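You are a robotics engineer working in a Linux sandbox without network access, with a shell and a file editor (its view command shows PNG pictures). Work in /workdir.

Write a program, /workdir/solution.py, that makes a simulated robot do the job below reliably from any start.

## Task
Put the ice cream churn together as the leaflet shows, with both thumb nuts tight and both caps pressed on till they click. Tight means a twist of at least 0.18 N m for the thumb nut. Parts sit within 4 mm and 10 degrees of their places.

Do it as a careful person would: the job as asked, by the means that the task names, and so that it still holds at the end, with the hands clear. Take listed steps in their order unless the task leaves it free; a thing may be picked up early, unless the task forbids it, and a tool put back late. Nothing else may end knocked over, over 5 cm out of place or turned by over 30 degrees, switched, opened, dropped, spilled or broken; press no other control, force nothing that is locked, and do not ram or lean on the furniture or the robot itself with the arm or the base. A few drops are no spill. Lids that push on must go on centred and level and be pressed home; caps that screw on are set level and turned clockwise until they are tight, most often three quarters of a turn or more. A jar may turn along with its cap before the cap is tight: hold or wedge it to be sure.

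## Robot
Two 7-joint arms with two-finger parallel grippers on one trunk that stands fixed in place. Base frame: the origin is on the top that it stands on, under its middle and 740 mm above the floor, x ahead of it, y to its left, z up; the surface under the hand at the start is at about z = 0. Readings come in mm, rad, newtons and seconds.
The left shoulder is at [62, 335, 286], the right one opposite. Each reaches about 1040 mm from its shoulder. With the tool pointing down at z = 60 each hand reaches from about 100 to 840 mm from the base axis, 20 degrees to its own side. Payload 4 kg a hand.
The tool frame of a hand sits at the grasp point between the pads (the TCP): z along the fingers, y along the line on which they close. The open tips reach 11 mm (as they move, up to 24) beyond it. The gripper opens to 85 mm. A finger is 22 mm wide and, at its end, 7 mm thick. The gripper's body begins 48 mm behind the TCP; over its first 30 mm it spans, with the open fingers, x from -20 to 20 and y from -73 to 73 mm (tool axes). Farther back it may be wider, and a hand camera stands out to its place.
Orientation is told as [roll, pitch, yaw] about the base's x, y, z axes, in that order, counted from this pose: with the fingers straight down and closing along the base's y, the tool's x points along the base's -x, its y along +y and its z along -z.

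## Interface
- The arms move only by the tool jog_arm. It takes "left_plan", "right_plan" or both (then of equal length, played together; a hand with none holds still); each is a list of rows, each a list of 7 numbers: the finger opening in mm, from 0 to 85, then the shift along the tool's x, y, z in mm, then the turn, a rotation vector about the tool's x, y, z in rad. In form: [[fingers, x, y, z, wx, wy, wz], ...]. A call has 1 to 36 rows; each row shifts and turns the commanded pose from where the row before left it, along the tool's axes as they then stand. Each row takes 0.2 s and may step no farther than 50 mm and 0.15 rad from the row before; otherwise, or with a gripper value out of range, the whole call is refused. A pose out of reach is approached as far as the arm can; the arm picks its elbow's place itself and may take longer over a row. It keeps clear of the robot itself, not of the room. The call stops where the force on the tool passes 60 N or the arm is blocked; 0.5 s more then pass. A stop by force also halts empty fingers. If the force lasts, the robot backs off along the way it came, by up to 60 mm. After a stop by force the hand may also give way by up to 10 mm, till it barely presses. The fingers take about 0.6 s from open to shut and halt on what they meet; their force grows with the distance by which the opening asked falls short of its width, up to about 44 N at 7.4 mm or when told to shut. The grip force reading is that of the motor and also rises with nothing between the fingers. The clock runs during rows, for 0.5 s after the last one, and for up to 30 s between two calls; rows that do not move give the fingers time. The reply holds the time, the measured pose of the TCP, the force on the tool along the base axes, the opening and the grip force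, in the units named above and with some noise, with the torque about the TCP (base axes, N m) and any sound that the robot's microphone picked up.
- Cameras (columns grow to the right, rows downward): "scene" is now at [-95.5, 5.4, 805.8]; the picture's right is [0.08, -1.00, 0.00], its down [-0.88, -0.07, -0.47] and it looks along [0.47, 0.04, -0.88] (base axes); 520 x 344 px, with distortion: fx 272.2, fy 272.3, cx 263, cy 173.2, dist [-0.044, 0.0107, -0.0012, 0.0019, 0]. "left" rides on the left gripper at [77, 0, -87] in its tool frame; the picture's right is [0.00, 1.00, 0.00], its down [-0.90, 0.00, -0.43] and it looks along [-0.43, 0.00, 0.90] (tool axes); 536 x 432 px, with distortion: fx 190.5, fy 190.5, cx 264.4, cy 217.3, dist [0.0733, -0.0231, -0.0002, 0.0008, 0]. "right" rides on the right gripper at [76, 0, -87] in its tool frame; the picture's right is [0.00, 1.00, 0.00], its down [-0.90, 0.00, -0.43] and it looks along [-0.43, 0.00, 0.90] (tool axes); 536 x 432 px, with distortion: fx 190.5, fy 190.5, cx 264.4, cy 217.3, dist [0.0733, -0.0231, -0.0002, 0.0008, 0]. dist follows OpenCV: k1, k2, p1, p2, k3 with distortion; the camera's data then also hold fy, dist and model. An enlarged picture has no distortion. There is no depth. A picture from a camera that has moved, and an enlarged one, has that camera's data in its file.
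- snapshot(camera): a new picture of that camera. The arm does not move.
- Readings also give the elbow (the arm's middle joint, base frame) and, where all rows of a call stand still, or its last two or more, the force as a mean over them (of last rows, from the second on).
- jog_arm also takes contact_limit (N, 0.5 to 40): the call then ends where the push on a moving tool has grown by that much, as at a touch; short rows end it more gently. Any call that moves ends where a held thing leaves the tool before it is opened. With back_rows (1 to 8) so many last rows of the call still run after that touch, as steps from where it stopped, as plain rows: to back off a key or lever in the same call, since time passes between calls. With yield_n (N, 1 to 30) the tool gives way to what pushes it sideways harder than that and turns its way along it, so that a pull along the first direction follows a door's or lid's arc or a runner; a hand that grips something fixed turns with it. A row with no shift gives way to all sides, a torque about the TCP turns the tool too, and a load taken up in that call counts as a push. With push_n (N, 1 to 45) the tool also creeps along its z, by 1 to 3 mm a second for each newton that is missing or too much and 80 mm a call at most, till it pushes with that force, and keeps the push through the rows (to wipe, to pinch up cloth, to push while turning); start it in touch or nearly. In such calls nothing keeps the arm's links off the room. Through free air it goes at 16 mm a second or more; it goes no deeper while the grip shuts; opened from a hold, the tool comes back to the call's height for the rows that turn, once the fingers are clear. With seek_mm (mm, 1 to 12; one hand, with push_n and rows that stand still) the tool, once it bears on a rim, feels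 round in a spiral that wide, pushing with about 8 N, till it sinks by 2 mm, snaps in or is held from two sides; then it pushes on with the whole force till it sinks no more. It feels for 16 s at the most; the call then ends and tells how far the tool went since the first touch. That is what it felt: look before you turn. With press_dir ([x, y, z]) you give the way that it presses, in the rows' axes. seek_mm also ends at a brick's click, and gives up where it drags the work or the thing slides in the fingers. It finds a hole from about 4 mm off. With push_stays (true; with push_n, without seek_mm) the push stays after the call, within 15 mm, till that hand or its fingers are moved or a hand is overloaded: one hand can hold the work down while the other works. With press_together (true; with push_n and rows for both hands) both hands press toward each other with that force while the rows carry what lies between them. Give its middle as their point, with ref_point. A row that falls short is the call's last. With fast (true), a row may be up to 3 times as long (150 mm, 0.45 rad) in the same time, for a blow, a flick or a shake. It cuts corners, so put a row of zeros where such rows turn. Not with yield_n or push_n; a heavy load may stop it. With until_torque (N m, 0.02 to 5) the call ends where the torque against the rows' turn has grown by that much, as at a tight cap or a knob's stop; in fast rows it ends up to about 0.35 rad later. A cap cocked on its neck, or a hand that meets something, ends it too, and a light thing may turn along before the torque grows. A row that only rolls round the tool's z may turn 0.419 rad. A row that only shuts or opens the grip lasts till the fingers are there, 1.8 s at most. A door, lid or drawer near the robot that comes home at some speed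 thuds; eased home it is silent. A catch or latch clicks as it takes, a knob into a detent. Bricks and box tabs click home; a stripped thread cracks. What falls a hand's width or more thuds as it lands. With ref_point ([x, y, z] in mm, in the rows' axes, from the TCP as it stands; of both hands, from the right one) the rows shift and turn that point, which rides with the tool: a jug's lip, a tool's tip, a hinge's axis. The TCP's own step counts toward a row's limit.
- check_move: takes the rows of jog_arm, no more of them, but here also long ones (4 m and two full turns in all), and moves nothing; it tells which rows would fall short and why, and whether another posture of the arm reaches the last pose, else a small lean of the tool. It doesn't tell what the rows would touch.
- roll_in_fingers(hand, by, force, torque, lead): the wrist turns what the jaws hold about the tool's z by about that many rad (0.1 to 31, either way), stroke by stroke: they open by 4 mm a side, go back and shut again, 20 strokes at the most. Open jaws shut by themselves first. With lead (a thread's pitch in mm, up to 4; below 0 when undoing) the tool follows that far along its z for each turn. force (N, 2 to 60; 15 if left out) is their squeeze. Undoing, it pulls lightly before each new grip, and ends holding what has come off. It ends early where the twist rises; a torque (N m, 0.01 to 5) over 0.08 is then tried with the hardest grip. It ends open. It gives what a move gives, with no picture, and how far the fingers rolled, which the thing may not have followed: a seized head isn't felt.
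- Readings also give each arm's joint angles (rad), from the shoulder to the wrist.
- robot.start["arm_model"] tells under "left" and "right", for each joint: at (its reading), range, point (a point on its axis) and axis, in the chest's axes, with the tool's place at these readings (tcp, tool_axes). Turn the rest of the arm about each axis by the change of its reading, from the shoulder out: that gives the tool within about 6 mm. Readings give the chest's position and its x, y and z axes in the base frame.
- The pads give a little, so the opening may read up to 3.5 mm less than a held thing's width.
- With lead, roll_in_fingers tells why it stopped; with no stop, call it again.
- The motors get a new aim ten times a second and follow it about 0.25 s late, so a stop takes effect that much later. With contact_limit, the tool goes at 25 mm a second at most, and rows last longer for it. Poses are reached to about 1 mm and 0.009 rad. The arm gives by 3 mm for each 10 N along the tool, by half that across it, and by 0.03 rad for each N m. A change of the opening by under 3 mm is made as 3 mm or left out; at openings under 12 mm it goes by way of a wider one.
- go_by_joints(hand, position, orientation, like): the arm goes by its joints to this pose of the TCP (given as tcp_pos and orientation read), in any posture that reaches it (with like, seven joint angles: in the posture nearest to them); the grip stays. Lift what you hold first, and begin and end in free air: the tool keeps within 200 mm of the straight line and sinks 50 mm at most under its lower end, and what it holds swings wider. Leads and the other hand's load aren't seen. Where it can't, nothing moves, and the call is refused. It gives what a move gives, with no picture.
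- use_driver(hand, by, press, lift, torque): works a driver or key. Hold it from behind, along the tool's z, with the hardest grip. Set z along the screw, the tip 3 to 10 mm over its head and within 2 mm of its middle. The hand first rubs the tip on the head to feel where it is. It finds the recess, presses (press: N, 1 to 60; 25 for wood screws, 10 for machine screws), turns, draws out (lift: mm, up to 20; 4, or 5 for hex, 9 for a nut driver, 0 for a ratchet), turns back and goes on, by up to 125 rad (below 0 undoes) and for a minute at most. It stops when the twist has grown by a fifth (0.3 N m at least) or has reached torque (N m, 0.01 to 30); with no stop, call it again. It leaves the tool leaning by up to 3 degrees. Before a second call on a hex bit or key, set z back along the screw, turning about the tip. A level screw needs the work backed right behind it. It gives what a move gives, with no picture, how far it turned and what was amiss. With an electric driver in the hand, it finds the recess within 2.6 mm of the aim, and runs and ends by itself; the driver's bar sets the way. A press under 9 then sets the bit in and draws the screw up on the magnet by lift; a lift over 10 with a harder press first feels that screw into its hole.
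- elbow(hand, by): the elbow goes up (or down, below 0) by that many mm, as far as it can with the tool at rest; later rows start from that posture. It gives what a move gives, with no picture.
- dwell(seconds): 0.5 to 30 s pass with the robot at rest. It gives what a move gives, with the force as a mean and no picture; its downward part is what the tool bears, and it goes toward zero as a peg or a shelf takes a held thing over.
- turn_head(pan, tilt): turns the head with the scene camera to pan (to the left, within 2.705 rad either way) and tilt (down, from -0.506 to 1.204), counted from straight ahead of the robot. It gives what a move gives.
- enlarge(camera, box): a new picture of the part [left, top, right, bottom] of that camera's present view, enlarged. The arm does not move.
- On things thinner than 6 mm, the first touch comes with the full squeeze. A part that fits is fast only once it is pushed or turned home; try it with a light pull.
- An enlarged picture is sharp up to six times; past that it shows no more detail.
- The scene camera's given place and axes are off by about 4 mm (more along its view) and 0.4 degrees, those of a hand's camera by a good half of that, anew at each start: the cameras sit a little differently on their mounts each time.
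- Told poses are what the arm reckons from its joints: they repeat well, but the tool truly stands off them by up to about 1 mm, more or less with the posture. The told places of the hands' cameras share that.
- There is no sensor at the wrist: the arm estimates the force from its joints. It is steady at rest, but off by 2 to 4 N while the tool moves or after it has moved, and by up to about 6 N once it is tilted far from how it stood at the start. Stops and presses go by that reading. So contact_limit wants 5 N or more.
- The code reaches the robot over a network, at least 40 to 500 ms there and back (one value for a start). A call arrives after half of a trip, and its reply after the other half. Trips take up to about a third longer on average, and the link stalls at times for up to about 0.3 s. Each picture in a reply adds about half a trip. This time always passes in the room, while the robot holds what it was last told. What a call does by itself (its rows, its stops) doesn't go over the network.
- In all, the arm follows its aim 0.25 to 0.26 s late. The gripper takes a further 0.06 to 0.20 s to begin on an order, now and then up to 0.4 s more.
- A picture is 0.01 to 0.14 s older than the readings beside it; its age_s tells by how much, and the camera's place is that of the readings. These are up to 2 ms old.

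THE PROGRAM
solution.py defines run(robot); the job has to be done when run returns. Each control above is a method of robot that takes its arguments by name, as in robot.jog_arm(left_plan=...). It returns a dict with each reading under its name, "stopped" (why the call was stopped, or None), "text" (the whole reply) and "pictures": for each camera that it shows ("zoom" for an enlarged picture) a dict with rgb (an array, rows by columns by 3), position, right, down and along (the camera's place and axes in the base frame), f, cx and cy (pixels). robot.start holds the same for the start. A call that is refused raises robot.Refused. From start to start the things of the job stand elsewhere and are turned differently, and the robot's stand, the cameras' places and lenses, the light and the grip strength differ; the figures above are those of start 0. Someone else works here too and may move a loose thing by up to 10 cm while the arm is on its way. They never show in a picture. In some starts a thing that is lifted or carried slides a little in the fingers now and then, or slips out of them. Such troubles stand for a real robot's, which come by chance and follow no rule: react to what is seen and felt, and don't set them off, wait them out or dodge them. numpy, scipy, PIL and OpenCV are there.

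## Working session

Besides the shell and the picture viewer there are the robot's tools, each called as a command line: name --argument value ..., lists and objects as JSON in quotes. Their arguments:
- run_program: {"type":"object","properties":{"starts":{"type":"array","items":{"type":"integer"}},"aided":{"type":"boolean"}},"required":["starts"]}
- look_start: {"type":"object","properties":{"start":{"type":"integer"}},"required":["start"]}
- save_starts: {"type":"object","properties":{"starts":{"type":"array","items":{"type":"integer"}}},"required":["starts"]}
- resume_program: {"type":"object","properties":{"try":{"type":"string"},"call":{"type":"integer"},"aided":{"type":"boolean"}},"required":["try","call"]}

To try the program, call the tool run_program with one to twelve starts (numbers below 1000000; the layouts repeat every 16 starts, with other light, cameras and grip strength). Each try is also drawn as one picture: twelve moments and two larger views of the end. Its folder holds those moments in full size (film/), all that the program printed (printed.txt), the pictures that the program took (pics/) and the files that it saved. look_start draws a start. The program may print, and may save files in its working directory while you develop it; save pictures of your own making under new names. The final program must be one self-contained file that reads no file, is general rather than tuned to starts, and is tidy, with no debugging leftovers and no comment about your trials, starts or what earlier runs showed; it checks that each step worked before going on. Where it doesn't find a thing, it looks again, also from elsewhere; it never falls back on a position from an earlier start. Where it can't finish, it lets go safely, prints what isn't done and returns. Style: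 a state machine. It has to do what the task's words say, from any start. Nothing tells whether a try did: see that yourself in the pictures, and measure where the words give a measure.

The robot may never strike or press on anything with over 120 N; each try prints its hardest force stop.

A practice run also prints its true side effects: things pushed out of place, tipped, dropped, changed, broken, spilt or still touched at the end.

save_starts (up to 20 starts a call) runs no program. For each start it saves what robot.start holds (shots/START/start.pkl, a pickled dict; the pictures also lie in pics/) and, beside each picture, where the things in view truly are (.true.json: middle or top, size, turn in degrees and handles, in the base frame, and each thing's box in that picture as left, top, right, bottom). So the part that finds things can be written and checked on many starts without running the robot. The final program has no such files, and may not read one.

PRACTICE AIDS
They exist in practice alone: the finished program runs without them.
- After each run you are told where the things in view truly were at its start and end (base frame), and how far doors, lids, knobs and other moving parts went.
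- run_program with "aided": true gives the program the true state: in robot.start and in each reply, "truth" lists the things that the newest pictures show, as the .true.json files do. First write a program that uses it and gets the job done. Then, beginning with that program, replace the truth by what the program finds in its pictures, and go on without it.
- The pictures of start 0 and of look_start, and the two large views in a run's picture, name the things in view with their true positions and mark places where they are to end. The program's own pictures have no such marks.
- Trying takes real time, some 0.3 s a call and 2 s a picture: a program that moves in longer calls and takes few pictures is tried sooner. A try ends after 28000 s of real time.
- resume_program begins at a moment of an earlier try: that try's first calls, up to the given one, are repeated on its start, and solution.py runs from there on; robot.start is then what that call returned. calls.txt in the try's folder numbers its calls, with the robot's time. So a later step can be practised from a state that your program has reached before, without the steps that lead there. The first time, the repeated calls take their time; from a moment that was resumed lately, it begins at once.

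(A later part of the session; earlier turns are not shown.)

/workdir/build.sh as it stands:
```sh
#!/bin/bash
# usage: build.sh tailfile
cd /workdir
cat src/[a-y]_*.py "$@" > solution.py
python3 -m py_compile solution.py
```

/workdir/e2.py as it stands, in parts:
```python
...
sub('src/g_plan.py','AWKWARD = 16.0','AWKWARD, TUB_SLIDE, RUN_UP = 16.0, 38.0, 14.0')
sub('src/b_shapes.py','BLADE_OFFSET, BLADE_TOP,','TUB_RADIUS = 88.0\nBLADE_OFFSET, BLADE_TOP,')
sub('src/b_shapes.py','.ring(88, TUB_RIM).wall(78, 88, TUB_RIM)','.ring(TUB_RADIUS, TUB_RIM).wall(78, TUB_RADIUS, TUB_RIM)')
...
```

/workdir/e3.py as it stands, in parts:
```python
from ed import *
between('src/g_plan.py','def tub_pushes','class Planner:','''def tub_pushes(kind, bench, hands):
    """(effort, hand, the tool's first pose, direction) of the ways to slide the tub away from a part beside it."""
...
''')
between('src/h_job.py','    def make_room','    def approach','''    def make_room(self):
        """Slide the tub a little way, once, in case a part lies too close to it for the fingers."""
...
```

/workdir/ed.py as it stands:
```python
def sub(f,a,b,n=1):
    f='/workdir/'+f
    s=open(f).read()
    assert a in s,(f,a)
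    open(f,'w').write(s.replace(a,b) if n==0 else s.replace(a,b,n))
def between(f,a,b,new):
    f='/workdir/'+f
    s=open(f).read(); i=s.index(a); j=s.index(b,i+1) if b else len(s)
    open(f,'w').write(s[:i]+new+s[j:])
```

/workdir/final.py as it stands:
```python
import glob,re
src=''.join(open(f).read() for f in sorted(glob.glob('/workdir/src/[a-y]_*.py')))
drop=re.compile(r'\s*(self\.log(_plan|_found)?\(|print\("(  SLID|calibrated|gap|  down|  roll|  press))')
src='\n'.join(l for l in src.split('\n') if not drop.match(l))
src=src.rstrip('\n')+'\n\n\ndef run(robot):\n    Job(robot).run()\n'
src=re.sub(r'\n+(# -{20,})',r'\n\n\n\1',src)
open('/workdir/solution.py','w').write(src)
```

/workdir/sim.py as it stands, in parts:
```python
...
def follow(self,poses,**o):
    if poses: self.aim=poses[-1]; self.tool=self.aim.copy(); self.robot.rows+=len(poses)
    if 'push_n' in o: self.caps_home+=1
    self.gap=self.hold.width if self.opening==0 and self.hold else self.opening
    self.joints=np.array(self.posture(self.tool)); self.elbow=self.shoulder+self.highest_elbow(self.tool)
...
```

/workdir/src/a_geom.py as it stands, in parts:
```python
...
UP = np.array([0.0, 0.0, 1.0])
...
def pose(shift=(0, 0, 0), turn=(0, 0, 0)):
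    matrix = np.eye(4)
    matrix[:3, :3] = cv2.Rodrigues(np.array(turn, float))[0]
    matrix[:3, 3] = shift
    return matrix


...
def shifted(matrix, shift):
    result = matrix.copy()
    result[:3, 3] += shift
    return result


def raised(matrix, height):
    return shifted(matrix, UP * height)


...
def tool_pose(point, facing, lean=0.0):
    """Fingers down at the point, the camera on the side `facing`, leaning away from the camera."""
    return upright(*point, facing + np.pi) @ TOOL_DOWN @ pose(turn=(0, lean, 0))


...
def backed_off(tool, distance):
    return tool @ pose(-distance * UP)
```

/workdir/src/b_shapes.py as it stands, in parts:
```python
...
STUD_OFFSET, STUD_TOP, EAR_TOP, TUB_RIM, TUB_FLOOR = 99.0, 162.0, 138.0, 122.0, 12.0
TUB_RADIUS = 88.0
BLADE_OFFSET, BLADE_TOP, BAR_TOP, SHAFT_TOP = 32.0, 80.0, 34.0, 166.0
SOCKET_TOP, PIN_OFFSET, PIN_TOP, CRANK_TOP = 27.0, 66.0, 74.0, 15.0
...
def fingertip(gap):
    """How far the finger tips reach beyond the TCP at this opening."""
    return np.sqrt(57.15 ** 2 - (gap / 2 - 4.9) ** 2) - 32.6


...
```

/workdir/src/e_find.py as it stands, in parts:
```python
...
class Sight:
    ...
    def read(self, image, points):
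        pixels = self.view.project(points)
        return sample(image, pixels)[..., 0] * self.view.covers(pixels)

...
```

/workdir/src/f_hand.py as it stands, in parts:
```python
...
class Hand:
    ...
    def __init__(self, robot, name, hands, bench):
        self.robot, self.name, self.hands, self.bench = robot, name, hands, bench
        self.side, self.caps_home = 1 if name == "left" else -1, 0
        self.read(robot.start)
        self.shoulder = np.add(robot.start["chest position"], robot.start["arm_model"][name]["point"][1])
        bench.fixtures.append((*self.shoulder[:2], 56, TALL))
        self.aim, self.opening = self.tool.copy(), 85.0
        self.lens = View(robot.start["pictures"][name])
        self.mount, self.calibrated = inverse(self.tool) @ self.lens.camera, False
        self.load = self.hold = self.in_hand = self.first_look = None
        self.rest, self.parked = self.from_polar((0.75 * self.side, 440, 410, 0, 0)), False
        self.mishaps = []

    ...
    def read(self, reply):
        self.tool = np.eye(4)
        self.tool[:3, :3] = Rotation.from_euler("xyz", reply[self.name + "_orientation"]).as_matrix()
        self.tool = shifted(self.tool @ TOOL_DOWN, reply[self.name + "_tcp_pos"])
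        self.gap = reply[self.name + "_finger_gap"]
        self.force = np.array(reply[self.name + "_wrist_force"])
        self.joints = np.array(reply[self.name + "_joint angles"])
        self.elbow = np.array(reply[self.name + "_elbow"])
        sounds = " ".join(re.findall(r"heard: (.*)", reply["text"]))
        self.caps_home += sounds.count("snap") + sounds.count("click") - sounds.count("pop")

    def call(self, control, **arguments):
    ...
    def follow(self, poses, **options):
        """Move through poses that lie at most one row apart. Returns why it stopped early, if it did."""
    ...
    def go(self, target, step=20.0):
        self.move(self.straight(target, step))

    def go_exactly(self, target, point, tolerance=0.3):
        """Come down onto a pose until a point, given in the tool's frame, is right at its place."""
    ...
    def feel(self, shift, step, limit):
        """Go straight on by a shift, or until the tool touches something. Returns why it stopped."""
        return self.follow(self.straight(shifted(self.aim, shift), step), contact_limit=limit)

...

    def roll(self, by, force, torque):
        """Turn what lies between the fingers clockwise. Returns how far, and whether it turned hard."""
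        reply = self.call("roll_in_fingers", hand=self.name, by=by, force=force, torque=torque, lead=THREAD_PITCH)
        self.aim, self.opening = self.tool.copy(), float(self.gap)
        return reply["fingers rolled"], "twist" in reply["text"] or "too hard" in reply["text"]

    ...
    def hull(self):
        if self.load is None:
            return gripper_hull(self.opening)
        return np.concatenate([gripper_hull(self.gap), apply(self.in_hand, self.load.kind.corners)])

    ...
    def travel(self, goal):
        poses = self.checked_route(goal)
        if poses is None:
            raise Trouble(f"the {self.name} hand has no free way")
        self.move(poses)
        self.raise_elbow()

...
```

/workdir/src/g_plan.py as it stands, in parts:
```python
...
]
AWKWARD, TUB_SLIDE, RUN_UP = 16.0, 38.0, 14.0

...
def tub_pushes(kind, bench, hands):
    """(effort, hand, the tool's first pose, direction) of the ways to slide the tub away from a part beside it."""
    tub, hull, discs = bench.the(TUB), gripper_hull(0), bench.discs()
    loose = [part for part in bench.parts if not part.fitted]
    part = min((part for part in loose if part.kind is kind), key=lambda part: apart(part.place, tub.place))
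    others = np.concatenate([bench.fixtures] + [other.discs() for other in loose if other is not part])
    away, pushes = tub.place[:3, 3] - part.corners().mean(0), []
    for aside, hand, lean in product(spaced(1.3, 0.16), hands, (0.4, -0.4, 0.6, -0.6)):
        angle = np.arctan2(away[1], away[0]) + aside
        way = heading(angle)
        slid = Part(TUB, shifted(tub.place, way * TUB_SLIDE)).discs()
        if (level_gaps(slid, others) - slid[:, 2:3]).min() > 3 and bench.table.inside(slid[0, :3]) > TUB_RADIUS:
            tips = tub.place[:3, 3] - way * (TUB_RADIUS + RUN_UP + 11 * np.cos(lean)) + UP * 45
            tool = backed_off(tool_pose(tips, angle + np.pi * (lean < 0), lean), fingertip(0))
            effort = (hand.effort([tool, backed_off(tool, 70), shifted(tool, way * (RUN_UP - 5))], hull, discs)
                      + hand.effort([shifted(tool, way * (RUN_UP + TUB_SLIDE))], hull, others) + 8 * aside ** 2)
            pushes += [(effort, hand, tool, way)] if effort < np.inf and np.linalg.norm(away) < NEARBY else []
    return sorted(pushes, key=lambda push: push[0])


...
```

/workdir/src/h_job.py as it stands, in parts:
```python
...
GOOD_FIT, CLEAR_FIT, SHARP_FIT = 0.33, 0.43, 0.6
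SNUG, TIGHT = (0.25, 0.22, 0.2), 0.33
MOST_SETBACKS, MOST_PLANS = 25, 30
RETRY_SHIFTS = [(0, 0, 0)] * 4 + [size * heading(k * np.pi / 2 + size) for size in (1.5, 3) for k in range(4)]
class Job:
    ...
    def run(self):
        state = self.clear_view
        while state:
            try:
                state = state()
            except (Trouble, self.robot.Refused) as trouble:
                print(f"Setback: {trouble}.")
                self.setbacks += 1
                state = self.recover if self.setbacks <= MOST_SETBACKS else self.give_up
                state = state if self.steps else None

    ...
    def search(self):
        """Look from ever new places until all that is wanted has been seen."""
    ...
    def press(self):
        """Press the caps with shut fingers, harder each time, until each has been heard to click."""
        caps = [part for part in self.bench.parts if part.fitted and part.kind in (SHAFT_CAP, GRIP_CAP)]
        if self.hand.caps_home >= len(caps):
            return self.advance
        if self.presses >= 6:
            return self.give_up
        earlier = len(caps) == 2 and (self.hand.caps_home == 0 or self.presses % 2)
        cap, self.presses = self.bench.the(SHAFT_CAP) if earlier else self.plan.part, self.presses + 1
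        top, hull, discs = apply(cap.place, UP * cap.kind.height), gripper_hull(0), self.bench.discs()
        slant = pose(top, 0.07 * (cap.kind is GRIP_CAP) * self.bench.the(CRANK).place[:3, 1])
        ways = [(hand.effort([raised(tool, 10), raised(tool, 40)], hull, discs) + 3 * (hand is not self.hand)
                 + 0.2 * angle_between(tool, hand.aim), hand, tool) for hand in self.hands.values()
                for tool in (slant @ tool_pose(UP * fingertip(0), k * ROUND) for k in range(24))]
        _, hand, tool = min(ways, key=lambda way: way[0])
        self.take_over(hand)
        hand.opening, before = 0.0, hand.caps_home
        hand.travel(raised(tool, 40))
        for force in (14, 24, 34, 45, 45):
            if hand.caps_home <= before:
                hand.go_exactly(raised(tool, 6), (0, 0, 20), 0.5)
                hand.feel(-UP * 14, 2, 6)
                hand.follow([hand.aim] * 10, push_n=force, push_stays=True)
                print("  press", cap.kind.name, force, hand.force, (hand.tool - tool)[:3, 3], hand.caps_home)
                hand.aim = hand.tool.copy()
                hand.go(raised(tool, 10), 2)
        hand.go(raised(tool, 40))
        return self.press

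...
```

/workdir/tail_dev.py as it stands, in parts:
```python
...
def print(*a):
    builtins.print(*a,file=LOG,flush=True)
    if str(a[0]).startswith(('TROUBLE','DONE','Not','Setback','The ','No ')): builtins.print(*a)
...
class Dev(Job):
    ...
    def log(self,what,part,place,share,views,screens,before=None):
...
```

run_program --starts '[76,77,78,79]' --aided true

```text
start 76: the program ran to its end; ended at 1463 s after 636 calls; force stops 0; side effects: none; picture: runs/054_start76/film.png
truly, at the start (base frame, mm): churn tub middle [426.0, 32.0, 81.0], turned -132.0 degrees; cream can middle [235.0, -64.0, 53.0], turned 93.0 degrees; dasher shaft middle [81.0, -81.0, 83.0], turned 45.0 degrees; can lid middle [207.0, 154.0, 13.0], turned 101.0 degrees; wooden scraper middle [198.0, -198.0, 51.0], turned 45.0 degrees; wooden scraper middle [156.0, -156.0, 51.0], turned 45.0 degrees; bridge bar middle [485.0, 401.0, 5.0], turned 36.0 degrees; bearing collar middle [380.0, 305.0, 4.0], turned 46.0 degrees; crank arm middle [682.0, 277.0, 37.0], turned 20.0 degrees; crank grip middle [562.0, 303.0, 25.0], turned -73.0 degrees; thumb nut middle [657.0, 454.0, 8.0], turned 40.0 degrees; thumb nut middle [321.0, 251.0, 8.0], turned 163.0 degrees; shaft cap middle [406.0, 240.0, 9.0], turned 56.0 degrees; grip cap middle [511.0, 270.0, 8.0], turned 174.0 degrees; leaflet middle [290.0, 524.0, 133.0], turned 50.0 degrees
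truly, at the end (base frame, mm): churn tub middle [418.0, 12.0, 81.0], turned -133.0 degrees; cream can middle [417.0, 12.0, 65.0], turned 95.0 degrees; dasher shaft middle [417.0, 11.0, 99.0], turned 50.0 degrees; can lid middle [418.0, 12.0, 124.0], turned 74.0 degrees; bridge bar middle [419.0, 11.0, 143.0], turned 47.0 degrees; bearing collar middle [417.0, 11.0, 152.0], turned 16.0 degrees; crank arm middle [438.0, 36.0, 192.0], turned 50.0 degrees; crank grip middle [461.0, 63.0, 194.0], turned -113.0 degrees; thumb nut middle [350.0, -61.0, 156.0], turned -47.0 degrees; thumb nut middle [486.0, 84.0, 156.0], turned 146.0 degrees; shaft cap middle [417.0, 11.0, 181.0], turned 63.0 degrees; grip cap middle [461.0, 64.0, 228.0], turned 164.0 degrees; leaflet middle [290.0, 524.0, 133.0], turned 50.0 degrees
Setback TEST push at crank grip [425.92  32.44]
Setback TEST tub now [416.54   6.09]
The churn is put together.

start 77: the program ran to its end; ended at 1835 s after 634 calls; force stops 0; side effects: none; picture: runs/054_start77/film.png
truly, at the start (base frame, mm): churn tub middle [364.0, 60.0, 81.0], turned 45.0 degrees; cream can middle [153.0, -13.0, 53.0], turned 66.0 degrees; dasher shaft middle [81.0, -152.0, 83.0], turned 45.0 degrees; can lid middle [311.0, -178.0, 13.0], turned 129.0 degrees; wooden scraper middle [198.0, -269.0, 51.0], turned 45.0 degrees; wooden scraper middle [156.0, -226.0, 51.0], turned 45.0 degrees; bridge bar middle [553.0, 294.0, 5.0], turned 37.0 degrees; bearing collar middle [639.0, 180.0, 4.0], turned -157.0 degrees; crank arm middle [744.0, 293.0, 37.0], turned 31.0 degrees; crank grip middle [572.0, 206.0, 25.0], turned 173.0 degrees; thumb nut middle [330.0, 197.0, 8.0], turned -61.0 degrees; thumb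 nut middle [727.0, 174.0, 8.0], turned -55.0 degrees; shaft cap middle [627.0, 276.0, 9.0], turned -37.0 degrees; grip cap middle [549.0, 43.0, 8.0], turned -143.0 degrees; leaflet middle [403.0, 499.0, 133.0], turned 60.0 degrees
truly, at the end (base frame, mm): churn tub middle [366.0, 34.0, 81.0], turned 45.0 degrees; cream can middle [366.0, 35.0, 65.0], turned 95.0 degrees; can lid middle [366.0, 35.0, 124.0], turned 162.0 degrees; bridge bar middle [366.0, 35.0, 143.0], turned 45.0 degrees; bearing collar middle [367.0, 36.0, 152.0], turned 173.0 degrees; crank arm middle [344.0, 13.0, 193.0], turned -133.0 degrees; crank grip middle [320.0, -12.0, 195.0], turned 132.0 degrees; thumb nut middle [436.0, 104.0, 156.0], turned -80.0 degrees; thumb nut middle [295.0, -36.0, 156.0], turned -126.0 degrees; shaft cap middle [367.0, 37.0, 182.0], turned -141.0 degrees; grip cap middle [320.0, -12.0, 228.0], turned -173.0 degrees; leaflet middle [403.0, 499.0, 133.0], turned 60.0 degrees
Setback TEST push at thumb nut [363.55  60.17]
Setback TEST tub now [365.18  27.89]
The churn is put together.

start 78: the program ran to its end; ended at 1734 s after 661 calls; force stops 0; side effects: none; picture: runs/054_start78/film.png
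truly, at the start (base frame, mm): churn tub middle [392.0, 53.0, 81.0], turned 53.0 degrees; cream can middle [142.0, 63.0, 53.0], turned -68.0 degrees; dasher shaft middle [81.0, -152.0, 83.0], turned 45.0 degrees; can lid middle [247.0, -80.0, 13.0], turned -39.0 degrees; wooden scraper middle [198.0, -269.0, 51.0], turned 45.0 degrees; wooden scraper middle [156.0, -226.0, 51.0], turned 45.0 degrees; bridge bar middle [369.0, 256.0, 5.0], turned 51.0 degrees; bearing collar middle [518.0, 146.0, 4.0], turned -30.0 degrees; crank arm middle [450.0, -110.0, 37.0], turned 12.0 degrees; crank grip middle [597.0, 443.0, 25.0], turned -33.0 degrees; thumb nut middle [518.0, -43.0, 8.0], turned -20.0 degrees; thumb nut middle [583.0, 129.0, 8.0], turned 111.0 degrees; shaft cap middle [747.0, 230.0, 9.0], turned -81.0 degrees; grip cap middle [481.0, 199.0, 8.0], turned -41.0 degrees; leaflet middle [369.0, 497.0, 133.0], turned 44.0 degrees
truly, at the end (base frame, mm): churn tub middle [398.0, 79.0, 81.0], turned 52.0 degrees; cream can middle [398.0, 80.0, 65.0], turned -77.0 degrees; can lid middle [398.0, 80.0, 124.0], turned 14.0 degrees; wooden scraper middle [421.0, 103.0, 79.0], turned -134.0 degrees; bridge bar middle [398.0, 80.0, 143.0], turned 52.0 degrees; bearing collar middle [399.0, 80.0, 152.0], turned -100.0 degrees; crank arm middle [376.0, 57.0, 192.0], turned -134.0 degrees; crank grip middle [351.0, 32.0, 194.0], turned -75.0 degrees; thumb nut middle [337.0, 1.0, 156.0], turned 4.0 degrees; thumb nut middle [458.0, 157.0, 156.0], turned 105.0 degrees; shaft cap middle [399.0, 80.0, 180.0], turned -131.0 degrees; grip cap middle [351.0, 32.0, 228.0], turned -93.0 degrees; leaflet middle [369.0, 497.0, 133.0], turned 44.0 degrees
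Setback TEST push at scraper [392.04  53.41]
Setback TEST tub now [398.89  84.06]
The churn is put together.

start 79: the program ran to its end; ended at 1484 s after 622 calls; force stops 0; side effects: none; picture: runs/054_start79/film.png
truly, at the start (base frame, mm): churn tub middle [432.0, 55.0, 81.0], turned -139.0 degrees; cream can middle [200.0, 100.0, 53.0], turned 66.0 degrees; dasher shaft middle [81.0, -81.0, 83.0], turned 45.0 degrees; can lid middle [264.0, -70.0, 13.0], turned -154.0 degrees; wooden scraper middle [198.0, -198.0, 51.0], turned 45.0 degrees; wooden scraper middle [156.0, -156.0, 51.0], turned 45.0 degrees; bridge bar middle [456.0, 425.0, 5.0], turned -149.0 degrees; bearing collar middle [531.0, 333.0, 4.0], turned -106.0 degrees; crank arm middle [735.0, 514.0, 37.0], turned 131.0 degrees; crank grip middle [692.0, 241.0, 25.0], turned 15.0 degrees; thumb nut middle [493.0, 294.0, 8.0], turned -87.0 degrees; thumb nut middle [626.0, 294.0, 8.0], turned 12.0 degrees; shaft cap middle [321.0, 197.0, 9.0], turned -45.0 degrees; grip cap middle [762.0, 340.0, 8.0], turned -25.0 degrees; leaflet middle [291.0, 512.0, 133.0], turned 43.0 degrees
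truly, at the end (base frame, mm): churn tub middle [422.0, 37.0, 81.0], turned -140.0 degrees; cream can middle [423.0, 38.0, 65.0], turned 33.0 degrees; dasher shaft middle [423.0, 38.0, 99.0], turned 38.0 degrees; can lid middle [423.0, 38.0, 124.0], turned -86.0 degrees; bridge bar middle [423.0, 37.0, 143.0], turned -140.0 degrees; bearing collar middle [423.0, 39.0, 152.0], turned -173.0 degrees; crank arm middle [398.0, 20.0, 193.0], turned -142.0 degrees; crank grip middle [370.0, -2.0, 195.0], turned -21.0 degrees; thumb nut middle [498.0, 100.0, 156.0], turned -111.0 degrees; thumb nut middle [346.0, -27.0, 156.0], turned -50.0 degrees; shaft cap middle [423.0, 39.0, 181.0], turned -97.0 degrees; grip cap middle [369.0, -1.0, 228.0], turned -93.0 degrees; leaflet middle [291.0, 512.0, 133.0], turned 43.0 degrees
Setback TEST push at crank grip [432.05  54.94]
Setback TEST tub now [419.88  30.45]
The churn is put together.
```

```bash
cd /workdir; for s in 76 77 78 79; do echo == $s; grep -B3 -A5 "press tub" runs/054_start$s/log.txt | cut -c1-170 | grep -v "^gap\|held"; done
```

```text
== 76
    * 550 heard: snap
  press shaft cap 24 [ 1.4  0.5 23.8] [ 2.29 -2.35 -1.13] 1
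Setback TEST push at crank grip [425.92  32.44]
  press tub [ 6.1 15.8  6.1] [-12.66 -40.03   0.99] [-0.34 -0.94  0.  ]
Setback TEST tub now [416.54   6.09]
PLAN crank grip left effort 2.3 rest 0 polar [ -0.08 512.4   37.82   0.08  -0.  ] spot None call 557 t 1327.9
[88] locate crank grip 0.73 at [562.3 303.1  -0. ] 0.0 moved [-8.5  6.5 -0. ] [ 0. -0.  0.] | true-mine [-0.3 -0.1  0. ] yaw -73.0 tilt 0 z [0.0, 50.0]
PLAN crank grip left effort 2.3 rest 0 polar [ -0.06 503.44  37.81   0.33  -0.  ] spot None call 562 t 1337.2
[89] locate crank grip 0.71 at [562.3 303.5  -0. ] 15.0 moved [ 0.1  0.4 -0. ] [ 0. -0.  0.] | true-mine [-0.3 -0.5  0. ] yaw -73.0 tilt 0 z [0.0, 50.0]
== 77
  down 6 off seat [ 0.1 -0.3 -0.3] force [-0.6  0.6 -0.2]
[52] seated collar 0.93 at [363.8  60.2 148. ] -43.2 moved [0.2 0.1 0. ] [ 0.1  0.1 -0. ] | true-mine [ 1.2 -0.2  0. ] yaw 174.0 tilt 0 z [148.0, 156.0]
Setback TEST push at thumb nut [363.55  60.17]
  press tub [-2.4 14.8  1.7] [  3.07 -46.23   0.35] [ 0.05 -1.    0.  ]
Setback TEST tub now [365.18  27.89]
PLAN thumb nut left effort 3.2 rest 0 polar [ -0.46 301.3   26.97  -0.06   0.  ] spot None call 369 t 695.7
[53] locate thumb nut 0.83 at [328.5 196.5   0. ] -30.0 moved [-6.4 -1.6  0. ] [ 0. -0. -0.] | true-mine [ 1.5  0.5 -0. ] yaw -61.0 tilt 0 z [0.0, 16.0]
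PLAN thumb nut left effort 3.2 rest 0 polar [ -0.47 294.85  26.98  -0.06   0.  ] spot None call 373 t 703.6
[54] locate thumb nut 0.84 at [328.4 196.7   0. ] -30.0 moved [-0.3  0.1 -0. ] [ 0. -0.  0.] | true-mine [ 1.6  0.3 -0. ] yaw -61.0 tilt 0 z [0.0, 16.0]
== 78
  down 6 off seat [-0.3 -0.2 -0.1] force [ 1.6 -0.5  0.6]
[15] seated dasher 0.74 at [393.9  51.8  16.9] -127.1 moved [-0.5 -0.5  0.8] [0.4 0.1 0.2] | true-mine [-0.4  0.9 -0.9] yaw 53.0 tilt 0 z [16.0, 183.0]
Setback TEST push at scraper [392.04  53.41]
  press tub [  0.3 -10.9   0.5] [ 8.27 44.68  1.18] [0.22 0.98 0.  ]
Setback TEST tub now [398.89  84.06]
PLAN scraper left effort 8.8 rest 0 polar [ -1.35 620.57  88.54  -1.01  -0.  ] spot None call 207 t 353.7
    ? left hand would fall short: row 12, 13, 14, 15, 16, 17, 18, 19, 20 (row 12: the arm would meet the other arm; short by 4.0 mm and 0.0 rad; another posture of the ar
    ? left hand would fall short: row 14, 15, 16, 17, 18, 19, 20, 21 (row 14: the arm would meet the other arm; short by 26.0 mm and 0.0 rad; another posture of the arm r
    ? left hand would fall short: row 14, 15, 16, 17, 18, 19, 20, 21 (row 14: the arm would meet the other arm; short by 25.0 mm and 0.0 rad; another posture of the arm r
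== 79
    * 528 heard: snap
  press shaft cap 24 [-0.6 -0.4 23.2] [ 1.97  1.99 -0.86] 1
Setback TEST push at crank grip [432.05  54.94]
  press tub [ 7.5 13.7  3. ] [-17.2  -37.63  -0.15] [-0.44 -0.9   0.  ]
Setback TEST tub now [419.88  30.45]
PLAN crank grip left effort 2.7 rest 0 polar [ -0.14 642.81  37.82  -0.12  -0.  ] spot None call 539 t 1331.3
[87] locate crank grip 0.8 at [692.2 240.6   0. ] -15.0 moved [ 0.9 -3.9  0. ] [-0. -0. -0.] | true-mine [-0.2  0.4 -0. ] yaw 15.0 tilt 0 z [0.0, 50.0]
PLAN crank grip left effort 2.7 rest 0 polar [ -0.14 643.22  37.84  -0.12   0.  ] spot None call 543 t 1338.7
[88] locate crank grip 0.8 at [692.2 240.7   0. ] -15.0 moved [-0.1  0.1  0. ] [-0. -0. -0.] | true-mine [-0.2  0.3 -0. ] yaw 15.0 tilt 0 z [0.0, 50.0]
```

```bash
cd /workdir; cat > e4.py <<'E'
from ed import *
sub('src/b_shapes.py','TUB_RADIUS = 88.0\n','TUB_RADIUS, TUB_WAIST = 88.0, 81.5\n')
sub('src/g_plan.py','AWKWARD, TUB_SLIDE, RUN_UP = 16.0, 38.0, 14.0','AWKWARD, TUB_SLIDE, RUN_UP = 16.0, 44.0, 20.0')
between('src/g_plan.py','            tips = tub.place','            pushes +=','''            tips = tub.place[:3, 3] - way * (TUB_WAIST + RUN_UP + 11 * np.cos(lean)) + UP * 45
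            tool = backed_off(tool_pose(tips, angle + np.pi * (lean < 0), lean), fingertip(0))
            effort = (8 * aside ** 2 + hand.effort([tool, backed_off(tool, 70)], hull, discs)
                      + hand.effort([shifted(tool, way * RUN_UP)], hull[hull[:, 2] < 0], discs)
                      + hand.effort([shifted(tool, way * (RUN_UP + TUB_SLIDE))], hull, others))
''')
E
python3 e4.py; ./build.sh tail_dev.py
cat > z3.py <<'E'
import glob,re
for d in sorted(glob.glob('runs/04[0-9]*')+glob.glob('runs/054*')):
    try: L=open(d+'/log.txt').read().split('\n')
    except: continue
    def yaws(pat): return [float(m[1]) for l in L if re.search(pat,l) for m in [re.search(r'yaw (-?[\d.]+) tilt',l)] if m]
    t=yaws(r'locate tub'); da=yaws(r'(locate|seated) dasher'); c=yaws(r'(locate) crank arm')
    if t and da and c:
        f=lambda y:round((y-t[-1]+90)%180-90)
        s=yaws('seated dasher')
        print(d[-11:],f(s[-1]) if s else None,[f(y) for y in da[-6:]],f(c[-1]))
E
python3 z3.py
```

```text
040_start38 0 [0, 0, 0, 0, 0, -1] -1
040_start42 0 [0, 3, 2, 2, 2, 2] 2
040_start45 0 [0, -2, -1, -1, -1, -1] -1
041_start33 1 [1, 1, 0, 0, 0, 0] 0
041_start34 -1 [-1, 1, 2, 2, 2, 2] 3
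041_start35 0 [0, 0, 0, 0, 1, 0] 1
041_start37 0 [0, -1, -3, -3, -3, -3] -2
048_start48 -1 [-1, 0, 0, 0, 0, 1] 1
048_start52 0 [0, 0, 0, 0, 0, 0] -1
048_start54 0 [0, -1, -1, -1, -1, -1] -1
048_start55 -1 [-1, -1, -2, -2, -2, -2] -2
048_start57 0 [0, 0, 2, 2, 2, 1] 1
048_start58 0 [0, 0, 0, 0, 0, 0] 0
048_start59 0 [0, 1, -1, -1, -1, -1] 0
048_start60 -1 [-1, -2, -1, -1, -1, -1] 0
048_start61 0 [-1, -1, -2, -2, -2, -2] -1
048_start62 0 [0, 0, -1, -1, -1, 0] 0
048_start63 0 [0, 1, 1, 1, 1, 1] 1
049_start64 0 [0, 0, 0, 0, 0, -1] -1
049_start65 1 [1, 1, 0, 0, -1, 0] -1
049_start66 0 [0, 0, 1, 1, 1, 1] 1
049_start67 0 [0, 0, 0, 0, 0, 1] 1
049_start68 0 [1, 1, 3, 3, 3, 2] 2
049_start69 0 [0, -1, -2, -2, -2, -2] -2
049_start70 0 [0, -1, -2, -2, -2, -1] -2
049_start71 0 [0, -2, -3, -3, -4, -3] -4
049_start72 0 [0, 0, -1, -1, -1, 0] 1
049_start73 0 [0, 0, 3, 3, 2, 2] 3
049_start74 0 [0, 1, 1, 1, 2, 1] 2
049_start75 0 [0, 1, 0, 0, 0, 0] 0
054_start76 0 [0, 0, -1, -1, -1, 0] 0
054_start77 0 [0, 3, 3, 3, 3, 3] 2
054_start78 1 [0, 1, 2, 2, 2, 3] 2
054_start79 0 [0, 0, 0, 0, -1, -1] -2
```

```bash
cd /workdir; ls runs/054_start78/film; python3 -c "
from PIL import Image
im=Image.open('runs/054_start78/film.png'); print(im.size); w,h=im.size; im.crop((0,int(h*0.55),w,h)).save('m.png')"; grep -E "press|heard|grip" runs/054_start78/log.txt | tail -22 | cut -c1-175
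```

```text
00_0s.png
01_39s.png
02_75s.png
03_144s.png
04_233s.png
05_371s.png
06_514s.png
07_637s.png
08_812s.png
09_1184s.png
10_1477s.png
11_1734s.png
(1280, 1000)
[92] held crank grip 0.89 at [341.4  47.6 250.9] -50.4 moved [-0. -0.  0.] [ 0.  0. -0.] | true-mine [0.5 1.5 0.1] yaw -68.0 tilt 0 z [251.0, 301.0]
[93] held crank grip 0.86 at [357.6  23.4 238.2] -49.8 moved [ 0.   0.1 -0. ] [ 0.1 -0.   0. ] | true-mine [ 0.5  1.6 -0.2] yaw -68.0 tilt 0 z [238.0, 288.0]
[94] seated crank grip 0.58 at [357.9  24.  169.2] -49.9 moved [-0.3  1.   0.4] [ 2. -0.  0.] | true-mine [-0.3  1.6 -0.2] yaw -67.0 tilt 2 z [168.0, 219.0]
PLAN grip cap left effort 8.3 rest 0 polar [ -0.31 447.42  27.22   1.35  -0.4 ] spot None call 586 t 1565.5
[95] locate grip cap 0.85 at [482.2 198.5  -0. ] 60.0 moved [-1.5  4.  -0. ] [0. 0. 0.] | true-mine [-1.2  0.5  0. ] yaw -41.0 tilt 0 z [0.0, 16.0]
PLAN grip cap left effort 8.5 rest 0 polar [ -0.31 443.19  27.2    1.36  -0.4 ] spot None call 590 t 1576.5
[96] locate grip cap 0.84 at [482.1 198.3  -0. ] 60.0 moved [-0.2 -0.  -0. ] [0. 0. 0.] | true-mine [-1.1  0.7  0. ] yaw -41.0 tilt 0 z [0.0, 16.0]
[97] locate grip cap 0.58 at [482.1 198.2  -0.1] 60.0 moved [-0.   0.  -0.1] [0. 0. 0.] | true-mine [-1.1  0.8  0.1] yaw -41.0 tilt 0 z [0.0, 16.0]
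[98] held grip cap 0.41 at [482.3 198.   -0.1] 59.9 moved [-0.1 -0.5 -0. ] [-0.1  0.1 -0. ] | true-mine [-1.4  1.   0.1] yaw -41.0 tilt 0 z [0.0, 16.0]
[100] held grip cap 0.61 at [318.3  70.8 247.3] 10.3 moved [-0.2 -0.1 -0.1] [ 0.1  0.3 -0. ] | true-mine [-0.3  1.2  0.7] yaw -91.0 tilt 0 z [248.0, 264.0]
[101] held grip cap 0.55 at [356.   21.8 236.5] 9.3 moved [0. 0. 0.] [0.1 0.2 0. ] | true-mine [-0.1  1.2  0.5] yaw -92.0 tilt 0 z [237.0, 253.0]
[102] seated grip cap 0.74 at [357.2  22.  219.9] 9.2 moved [1.2 0.4 2.6] [ 1.  -0.6  0. ] | true-mine [-0.1  1.1  0.1] yaw -91.0 tilt 2 z [220.0, 237.0]
  press grip cap 14 [ 0.8 -1.6 13.6] [ 0.83 -1.7  -0.18] 1
    * 627 heard: snap, pop
  press grip cap 24 [-1.6 -4.7 23.7] [ 0.33 -3.3  -2.58] 1
    * 629 heard: snap
    * 634 heard: pop
  press grip cap 34 [-4.9 -8.5 33.1] [-0.57 -7.8  -3.88] 1
  press grip cap 45 [-6.1 -8.  45.4] [-0.87 -8.1  -4.48] 1
  press grip cap 45 [-5.4 -8.3 44.1] [-0.87 -7.2  -4.48] 1
    * 656 heard: snap
  press shaft cap 14 [ 0.5  1.1 13.9] [ 0.8  -0.4  -0.97] 2
```

View /workdir/m.png

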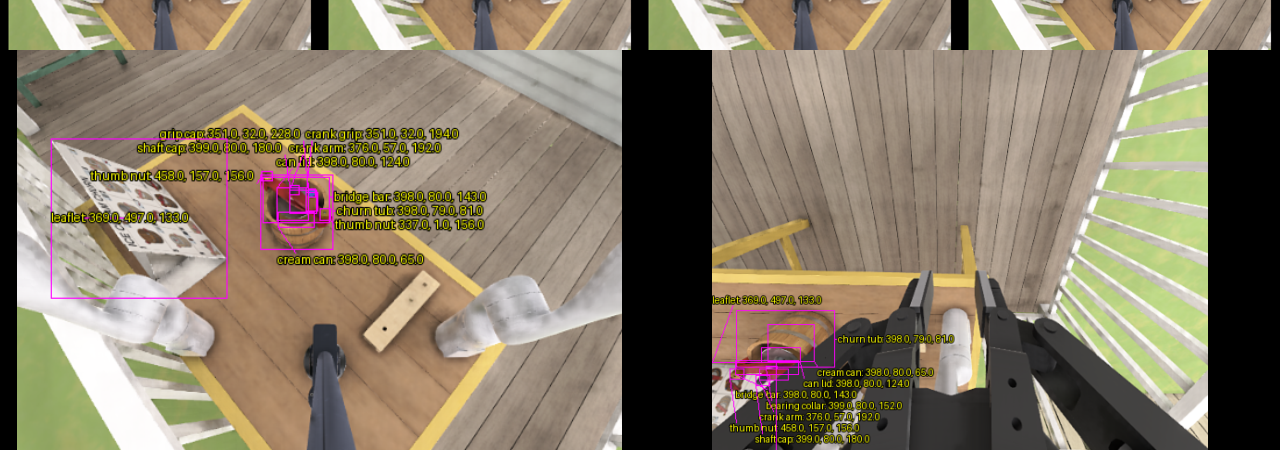

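```bash
cd /workdir; cat > e5.py <<'E'
from ed import *
sub('src/f_hand.py','''        self.side, self.caps_home = 1 if name == "left" else -1, 0
''','''        self.side, self.clicks, self.pops = 1 if name == "left" else -1, 0, 0
''')
sub('src/f_hand.py','''        self.caps_home += sounds.count("snap") + sounds.count("click") - sounds.count("pop")
''','''        self.clicks += sounds.count("snap") + sounds.count("click")
        self.pops += sounds.count("pop")

    @property
    def caps_home(self):
        """How many caps have been heard to click on and not to pop off again."""
        return self.clicks - self.pops
''')
between('src/h_job.py','        hand.opening, before = 0.0, hand.caps_home','        hand.go(raised(tool, 40))\n        return self.press','''        hand.opening = 0.0
        hand.travel(raised(tool, 40))
        for force in PRESS_FORCES:
            hand.go_exactly(raised(tool, 6), (0, 0, 20), 0.5)
            if hand.caps_home >= len(caps) or hand.press(force, raised(tool, 10)):
                break
''')
sub('src/f_hand.py','''    def roll(self, by''','''    def press(self, force, back):
        """Press on what lies just below the fingers, then go back to a pose. Returns whether it clicked."""
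        before = self.clicks
        self.feel(-UP * 14, 2, 6)
        self.follow([self.aim] * 10, push_n=force, push_stays=True)
        print("  press", force, self.force, (self.tool - back)[:3, 3], self.caps_home)
        clicked, self.aim = self.clicks > before, self.tool.copy()
        self.go(back, 2)
        return clicked

    def roll(self, by''')
sub('src/h_job.py','SNUG, TIGHT = (0.25, 0.22, 0.2), 0.33\n','SNUG, TIGHT, PRESS_FORCES = (0.25, 0.22, 0.2), 0.33, (14, 24, 34, 45, 45)\n')
sub('sim.py',"self.caps_home+=1","self.clicks+=1")
sub('final.py','''src=src.rstrip''','''src=re.sub(r'\\n +self\\.force = [^\\n]*','',src)\nsrc=src.rstrip''')
E
python3 e5.py; ./build.sh tail_dev.py; python3 lint.py | cut -c1-150; sed -n '/    def press(self):/,/def advance/p' src/h_job.py; OMP_NUM_THREADS=1 timeout 560 python3 sim.py 0 1 2>&1 | cut -c1-100
```

```text
unknown attrs ['records']
unused attrs []
unused globals ['run', 'true_place']
long lines [2276, 2278, 2288, 2289, 2291, 2295, 2298, 2301, 2318, 2323] lines 2331
    def press(self):
        """Press the caps with shut fingers, harder each time, until each has been heard to click."""
        caps = [part for part in self.bench.parts if part.fitted and part.kind in (SHAFT_CAP, GRIP_CAP)]
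        if self.hand.caps_home >= len(caps):
            return self.advance
        if self.presses >= 6:
            return self.give_up
        earlier = len(caps) == 2 and (self.hand.caps_home == 0 or self.presses % 2)
        cap, self.presses = self.bench.the(SHAFT_CAP) if earlier else self.plan.part, self.presses + 1
        top, hull, discs = apply(cap.place, UP * cap.kind.height), gripper_hull(0), self.bench.discs()
        slant = pose(top, 0.07 * (cap.kind is GRIP_CAP) * self.bench.the(CRANK).place[:3, 1])
        ways = [(hand.effort([raised(tool, 10), raised(tool, 40)], hull, discs) + 3 * (hand is not self.hand)
                 + 0.2 * angle_between(tool, hand.aim), hand, tool) for hand in self.hands.values()
                for tool in (slant @ tool_pose(UP * fingertip(0), k * ROUND) for k in range(24))]
        _, hand, tool = min(ways, key=lambda way: way[0])
        self.take_over(hand)
        hand.opening = 0.0
        hand.travel(raised(tool, 40))
        for force in PRESS_FORCES:
            hand.go_exactly(raised(tool, 6), (0, 0, 20), 0.5)
            if hand.caps_home >= len(caps) or hand.press(force, raised(tool, 10)):
                break
        hand.go(raised(tool, 40))
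        return self.press

    def advance(self):
32/0 plans 13 worst (np.float64(9.9), 'scraper') rows 1733 cpu 7 []
33/0 plans 13 worst (np.float64(10.8), 'scraper') rows 1735 cpu 7 []
34/0 plans 13 worst (np.float64(10.8), 'scraper') rows 1756 cpu 7 []
35/0 plans 13 worst (np.float64(11.7), 'scraper') rows 1835 cpu 7 []
36/0 plans 14 worst (np.float64(12.5), 'crank arm') rows 2047 cpu 13 []
37/0 plans 14 worst (np.float64(9.3), 'scraper') rows 1843 cpu 8 []
38/0 plans 17 worst (np.float64(11.3), 'thumb nut') rows 2344 cpu 12 []
39/0 plans 13 worst (np.float64(9.2), 'scraper') rows 1795 cpu 7 []
40/0 plans 14 worst (np.float64(11.9), 'scraper') rows 2255 cpu 11 []
41/0 plans 13 worst (np.float64(10.4), 'scraper') rows 1730 cpu 7 []
42/0 plans 14 worst (np.float64(16.0), 'scraper') rows 1808 cpu 8 []
43/0 plans 13 worst (np.float64(9.3), 'scraper') rows 1696 cpu 7 []
44/0 plans 13 worst (np.float64(9.0), 'scraper') rows 1882 cpu 7 []
45/0 plans 13 worst (np.float64(11.1), 'thumb nut') rows 1772 cpu 7 []
46/0 plans 13 worst (np.float64(9.1), 'scraper') rows 1739 cpu 7 []
47/0 plans 13 worst (np.float64(8.9), 'scraper') rows 1855 cpu 7 []
```

```bash
cd /workdir; cat > z4.py <<'E'
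import glob,re
n=0
for d in sorted(glob.glob('runs/0[2-5]*')):
    try: L=open(d+'/log.txt').read().split('\n')
    except: continue
    n+=sum(l.startswith('gap') for l in L)
    for i,l in enumerate(L):
        if 'slipped' in l:
            j=max(k for k in range(i) if L[k].startswith('gap'))
            seq=[re.match(r'\[\d+\] (\w+)',x)[1][0] if x.startswith('[') else 'D' if x.startswith('  down') else '' for x in L[j:i]]
            row=[re.search(r'row (\d+)',x)[1] for x in L[j:i] if 'left the tool' in x]
            pc=[re.search(r'call (\d+)',x)[1] for x in L[:i] if x.startswith('PLAN')][-1]; sc=[x.split()[1] for x in L[j:i] if 'left the tool' in x]
            print(d[5:],l[13:28],''.join(seq),row,int(sc[0])-int(pc) if sc else None,end=' | ')
print('\npicks',n)
E
python3 z4.py
```

```text
028_start22 thumb nut slipp h ['5'] 10 | 028_start26 grip cap slippe h ['4'] 10 | 030_start17 crank arm slipp h ['7'] 15 | 030_start19 shaft cap slipp h ['7'] 11 | 030_start22 cream can slipp h ['9'] 17 | 030_start22 scraper slipped h ['17'] 16 | 030_start22 crank arm slipp h ['36'] 20 | 030_start24 collar slipped  h ['20'] 15 | 030_start24 thumb nut slipp h ['6'] 20 | 038_start40 collar slipped  h ['12'] 16 | 039_start40 scraper slipped h ['25'] 15 | 040_start37 scraper slipped h ['13'] 14 | 040_start37 bridge slipped  hlhhhDhDlhhhDhDlhhhDhDlhlh ['4'] 97 | 042_start36 dasher slipped  h [] None | 042_start36 scraper slipped h [] None | 042_start36 scraper slipped h [] None | 042_start36 lid slipped out h ['4'] 15 | 042_start36 bridge slipped  h [] None | 042_start36 collar slipped  h [] None | 042_start36 thumb nut slipp h [] None | 042_start36 thumb nut slipp h [] None | 042_start41 cream can slipp h ['6'] 14 | 042_start41 dasher slipped  h [] None | 043_start44 shaft cap slipp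 h [] None | 043_start44 grip cap slippe h [] None | 043_start44 thumb nut slipp h [] None | 043_start44 collar slipped  h [] None | 043_start44 crank grip slip h [] None | 043_start44 shaft cap slipp h [] None | 043_start44 crank arm slipp h [] None | 043_start44 bridge slipped  h [] None | 043_start44 lid slipped out h [] None | 046_start33 grip cap slippe h ['6'] 15 | 048_start56 scraper slipped h ['17'] 20 | 048_start62 lid slipped out h ['6'] 11 | 048_start63 scraper slipped h ['26'] 15 | 049_start66 cream can slipp h ['7'] 15 | 049_start68 crank arm slipp h ['6'] 12 | 
picks 758
```

```bash
cd /workdir; python3 final.py && python3 -m py_compile solution.py && python3 lint.py; grep -n "print(\|self\.log\|truth\|open(\|pickle" solution.py | cut -c1-140; grep -n "#" solution.py | cut -c1-130; tail -12 solution.py; python3 -m pyflakes solution.py 2>/dev/null | head
```

```text
unknown attrs []
unused attrs []
unused globals ['run']
long lines [] lines 2259
1695:                print(f"Setback: {trouble}.")
1984:            print("Not found: " + ", ".join(kind.name for kind in needed) + ".")
2008:            print(f"No hand can take the {kind.name}.")
2042:            print(f"The {part.kind.name} is not where it was.")
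2089:            print(f"The {support.kind.name} is not seen where it was.")
2127:        print(f"The {self.step.kind.name} did not go in.")
2151:            print(f"The {part.kind.name} is not on its seat.")
2155:            print(f"The {part.kind.name} does not sit right.")
2243:        print("Not done: " + ", ".join(step.kind.name for step in self.steps) + ".")
2255:        print("The churn is put together.")
21:# ---------------------------------------------------------------------------------- poses
102:# ---------------------------------------------------------------------------------- shapes
359:# ---------------------------------------------------------------------------------- pictures
593:# ---------------------------------------------------------------------------------- parts
599:# Colours against the table's: the logs of brightness, red / green and blue / green, and how much
600:# the brightness counts.
839:# ---------------------------------------------------------------------------------- finding things
1104:# ---------------------------------------------------------------------------------- hands
1132:    # Readings and orders
1265:    # Reach
1324:    # Travel
1476:    # Looking
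1497:# ---------------------------------------------------------------------------------- planning
1666:# ---------------------------------------------------------------------------------- the job
1716:    # Looking for things
1797:    # Measuring
1917:    # Handling
1952:    # States
            self.steps = []
        for hand in self.hands.values():
            hand.park()

    def finish(self):
        for hand in self.hands.values():
            hand.park()
        print("The churn is put together.")


def run(robot):
    Job(robot).run()
```

```bash
cd /workdir; python3 - <<'E'
from ed import *
sub('src/h_job.py','except (Trouble, self.robot.Refused) as trouble:','except (Trouble, self.robot.Refused, ValueError, IndexError) as trouble:')
E
python3 final.py && python3 -m py_compile solution.py && python3 lint.py; cp solution.py final_v2.py; md5sum solution.py
```

```text
unknown attrs []
unused attrs []
unused globals ['run']
long lines [] lines 2259
e4936f6d04bbb025ee0607720c49c117  solution.py
```

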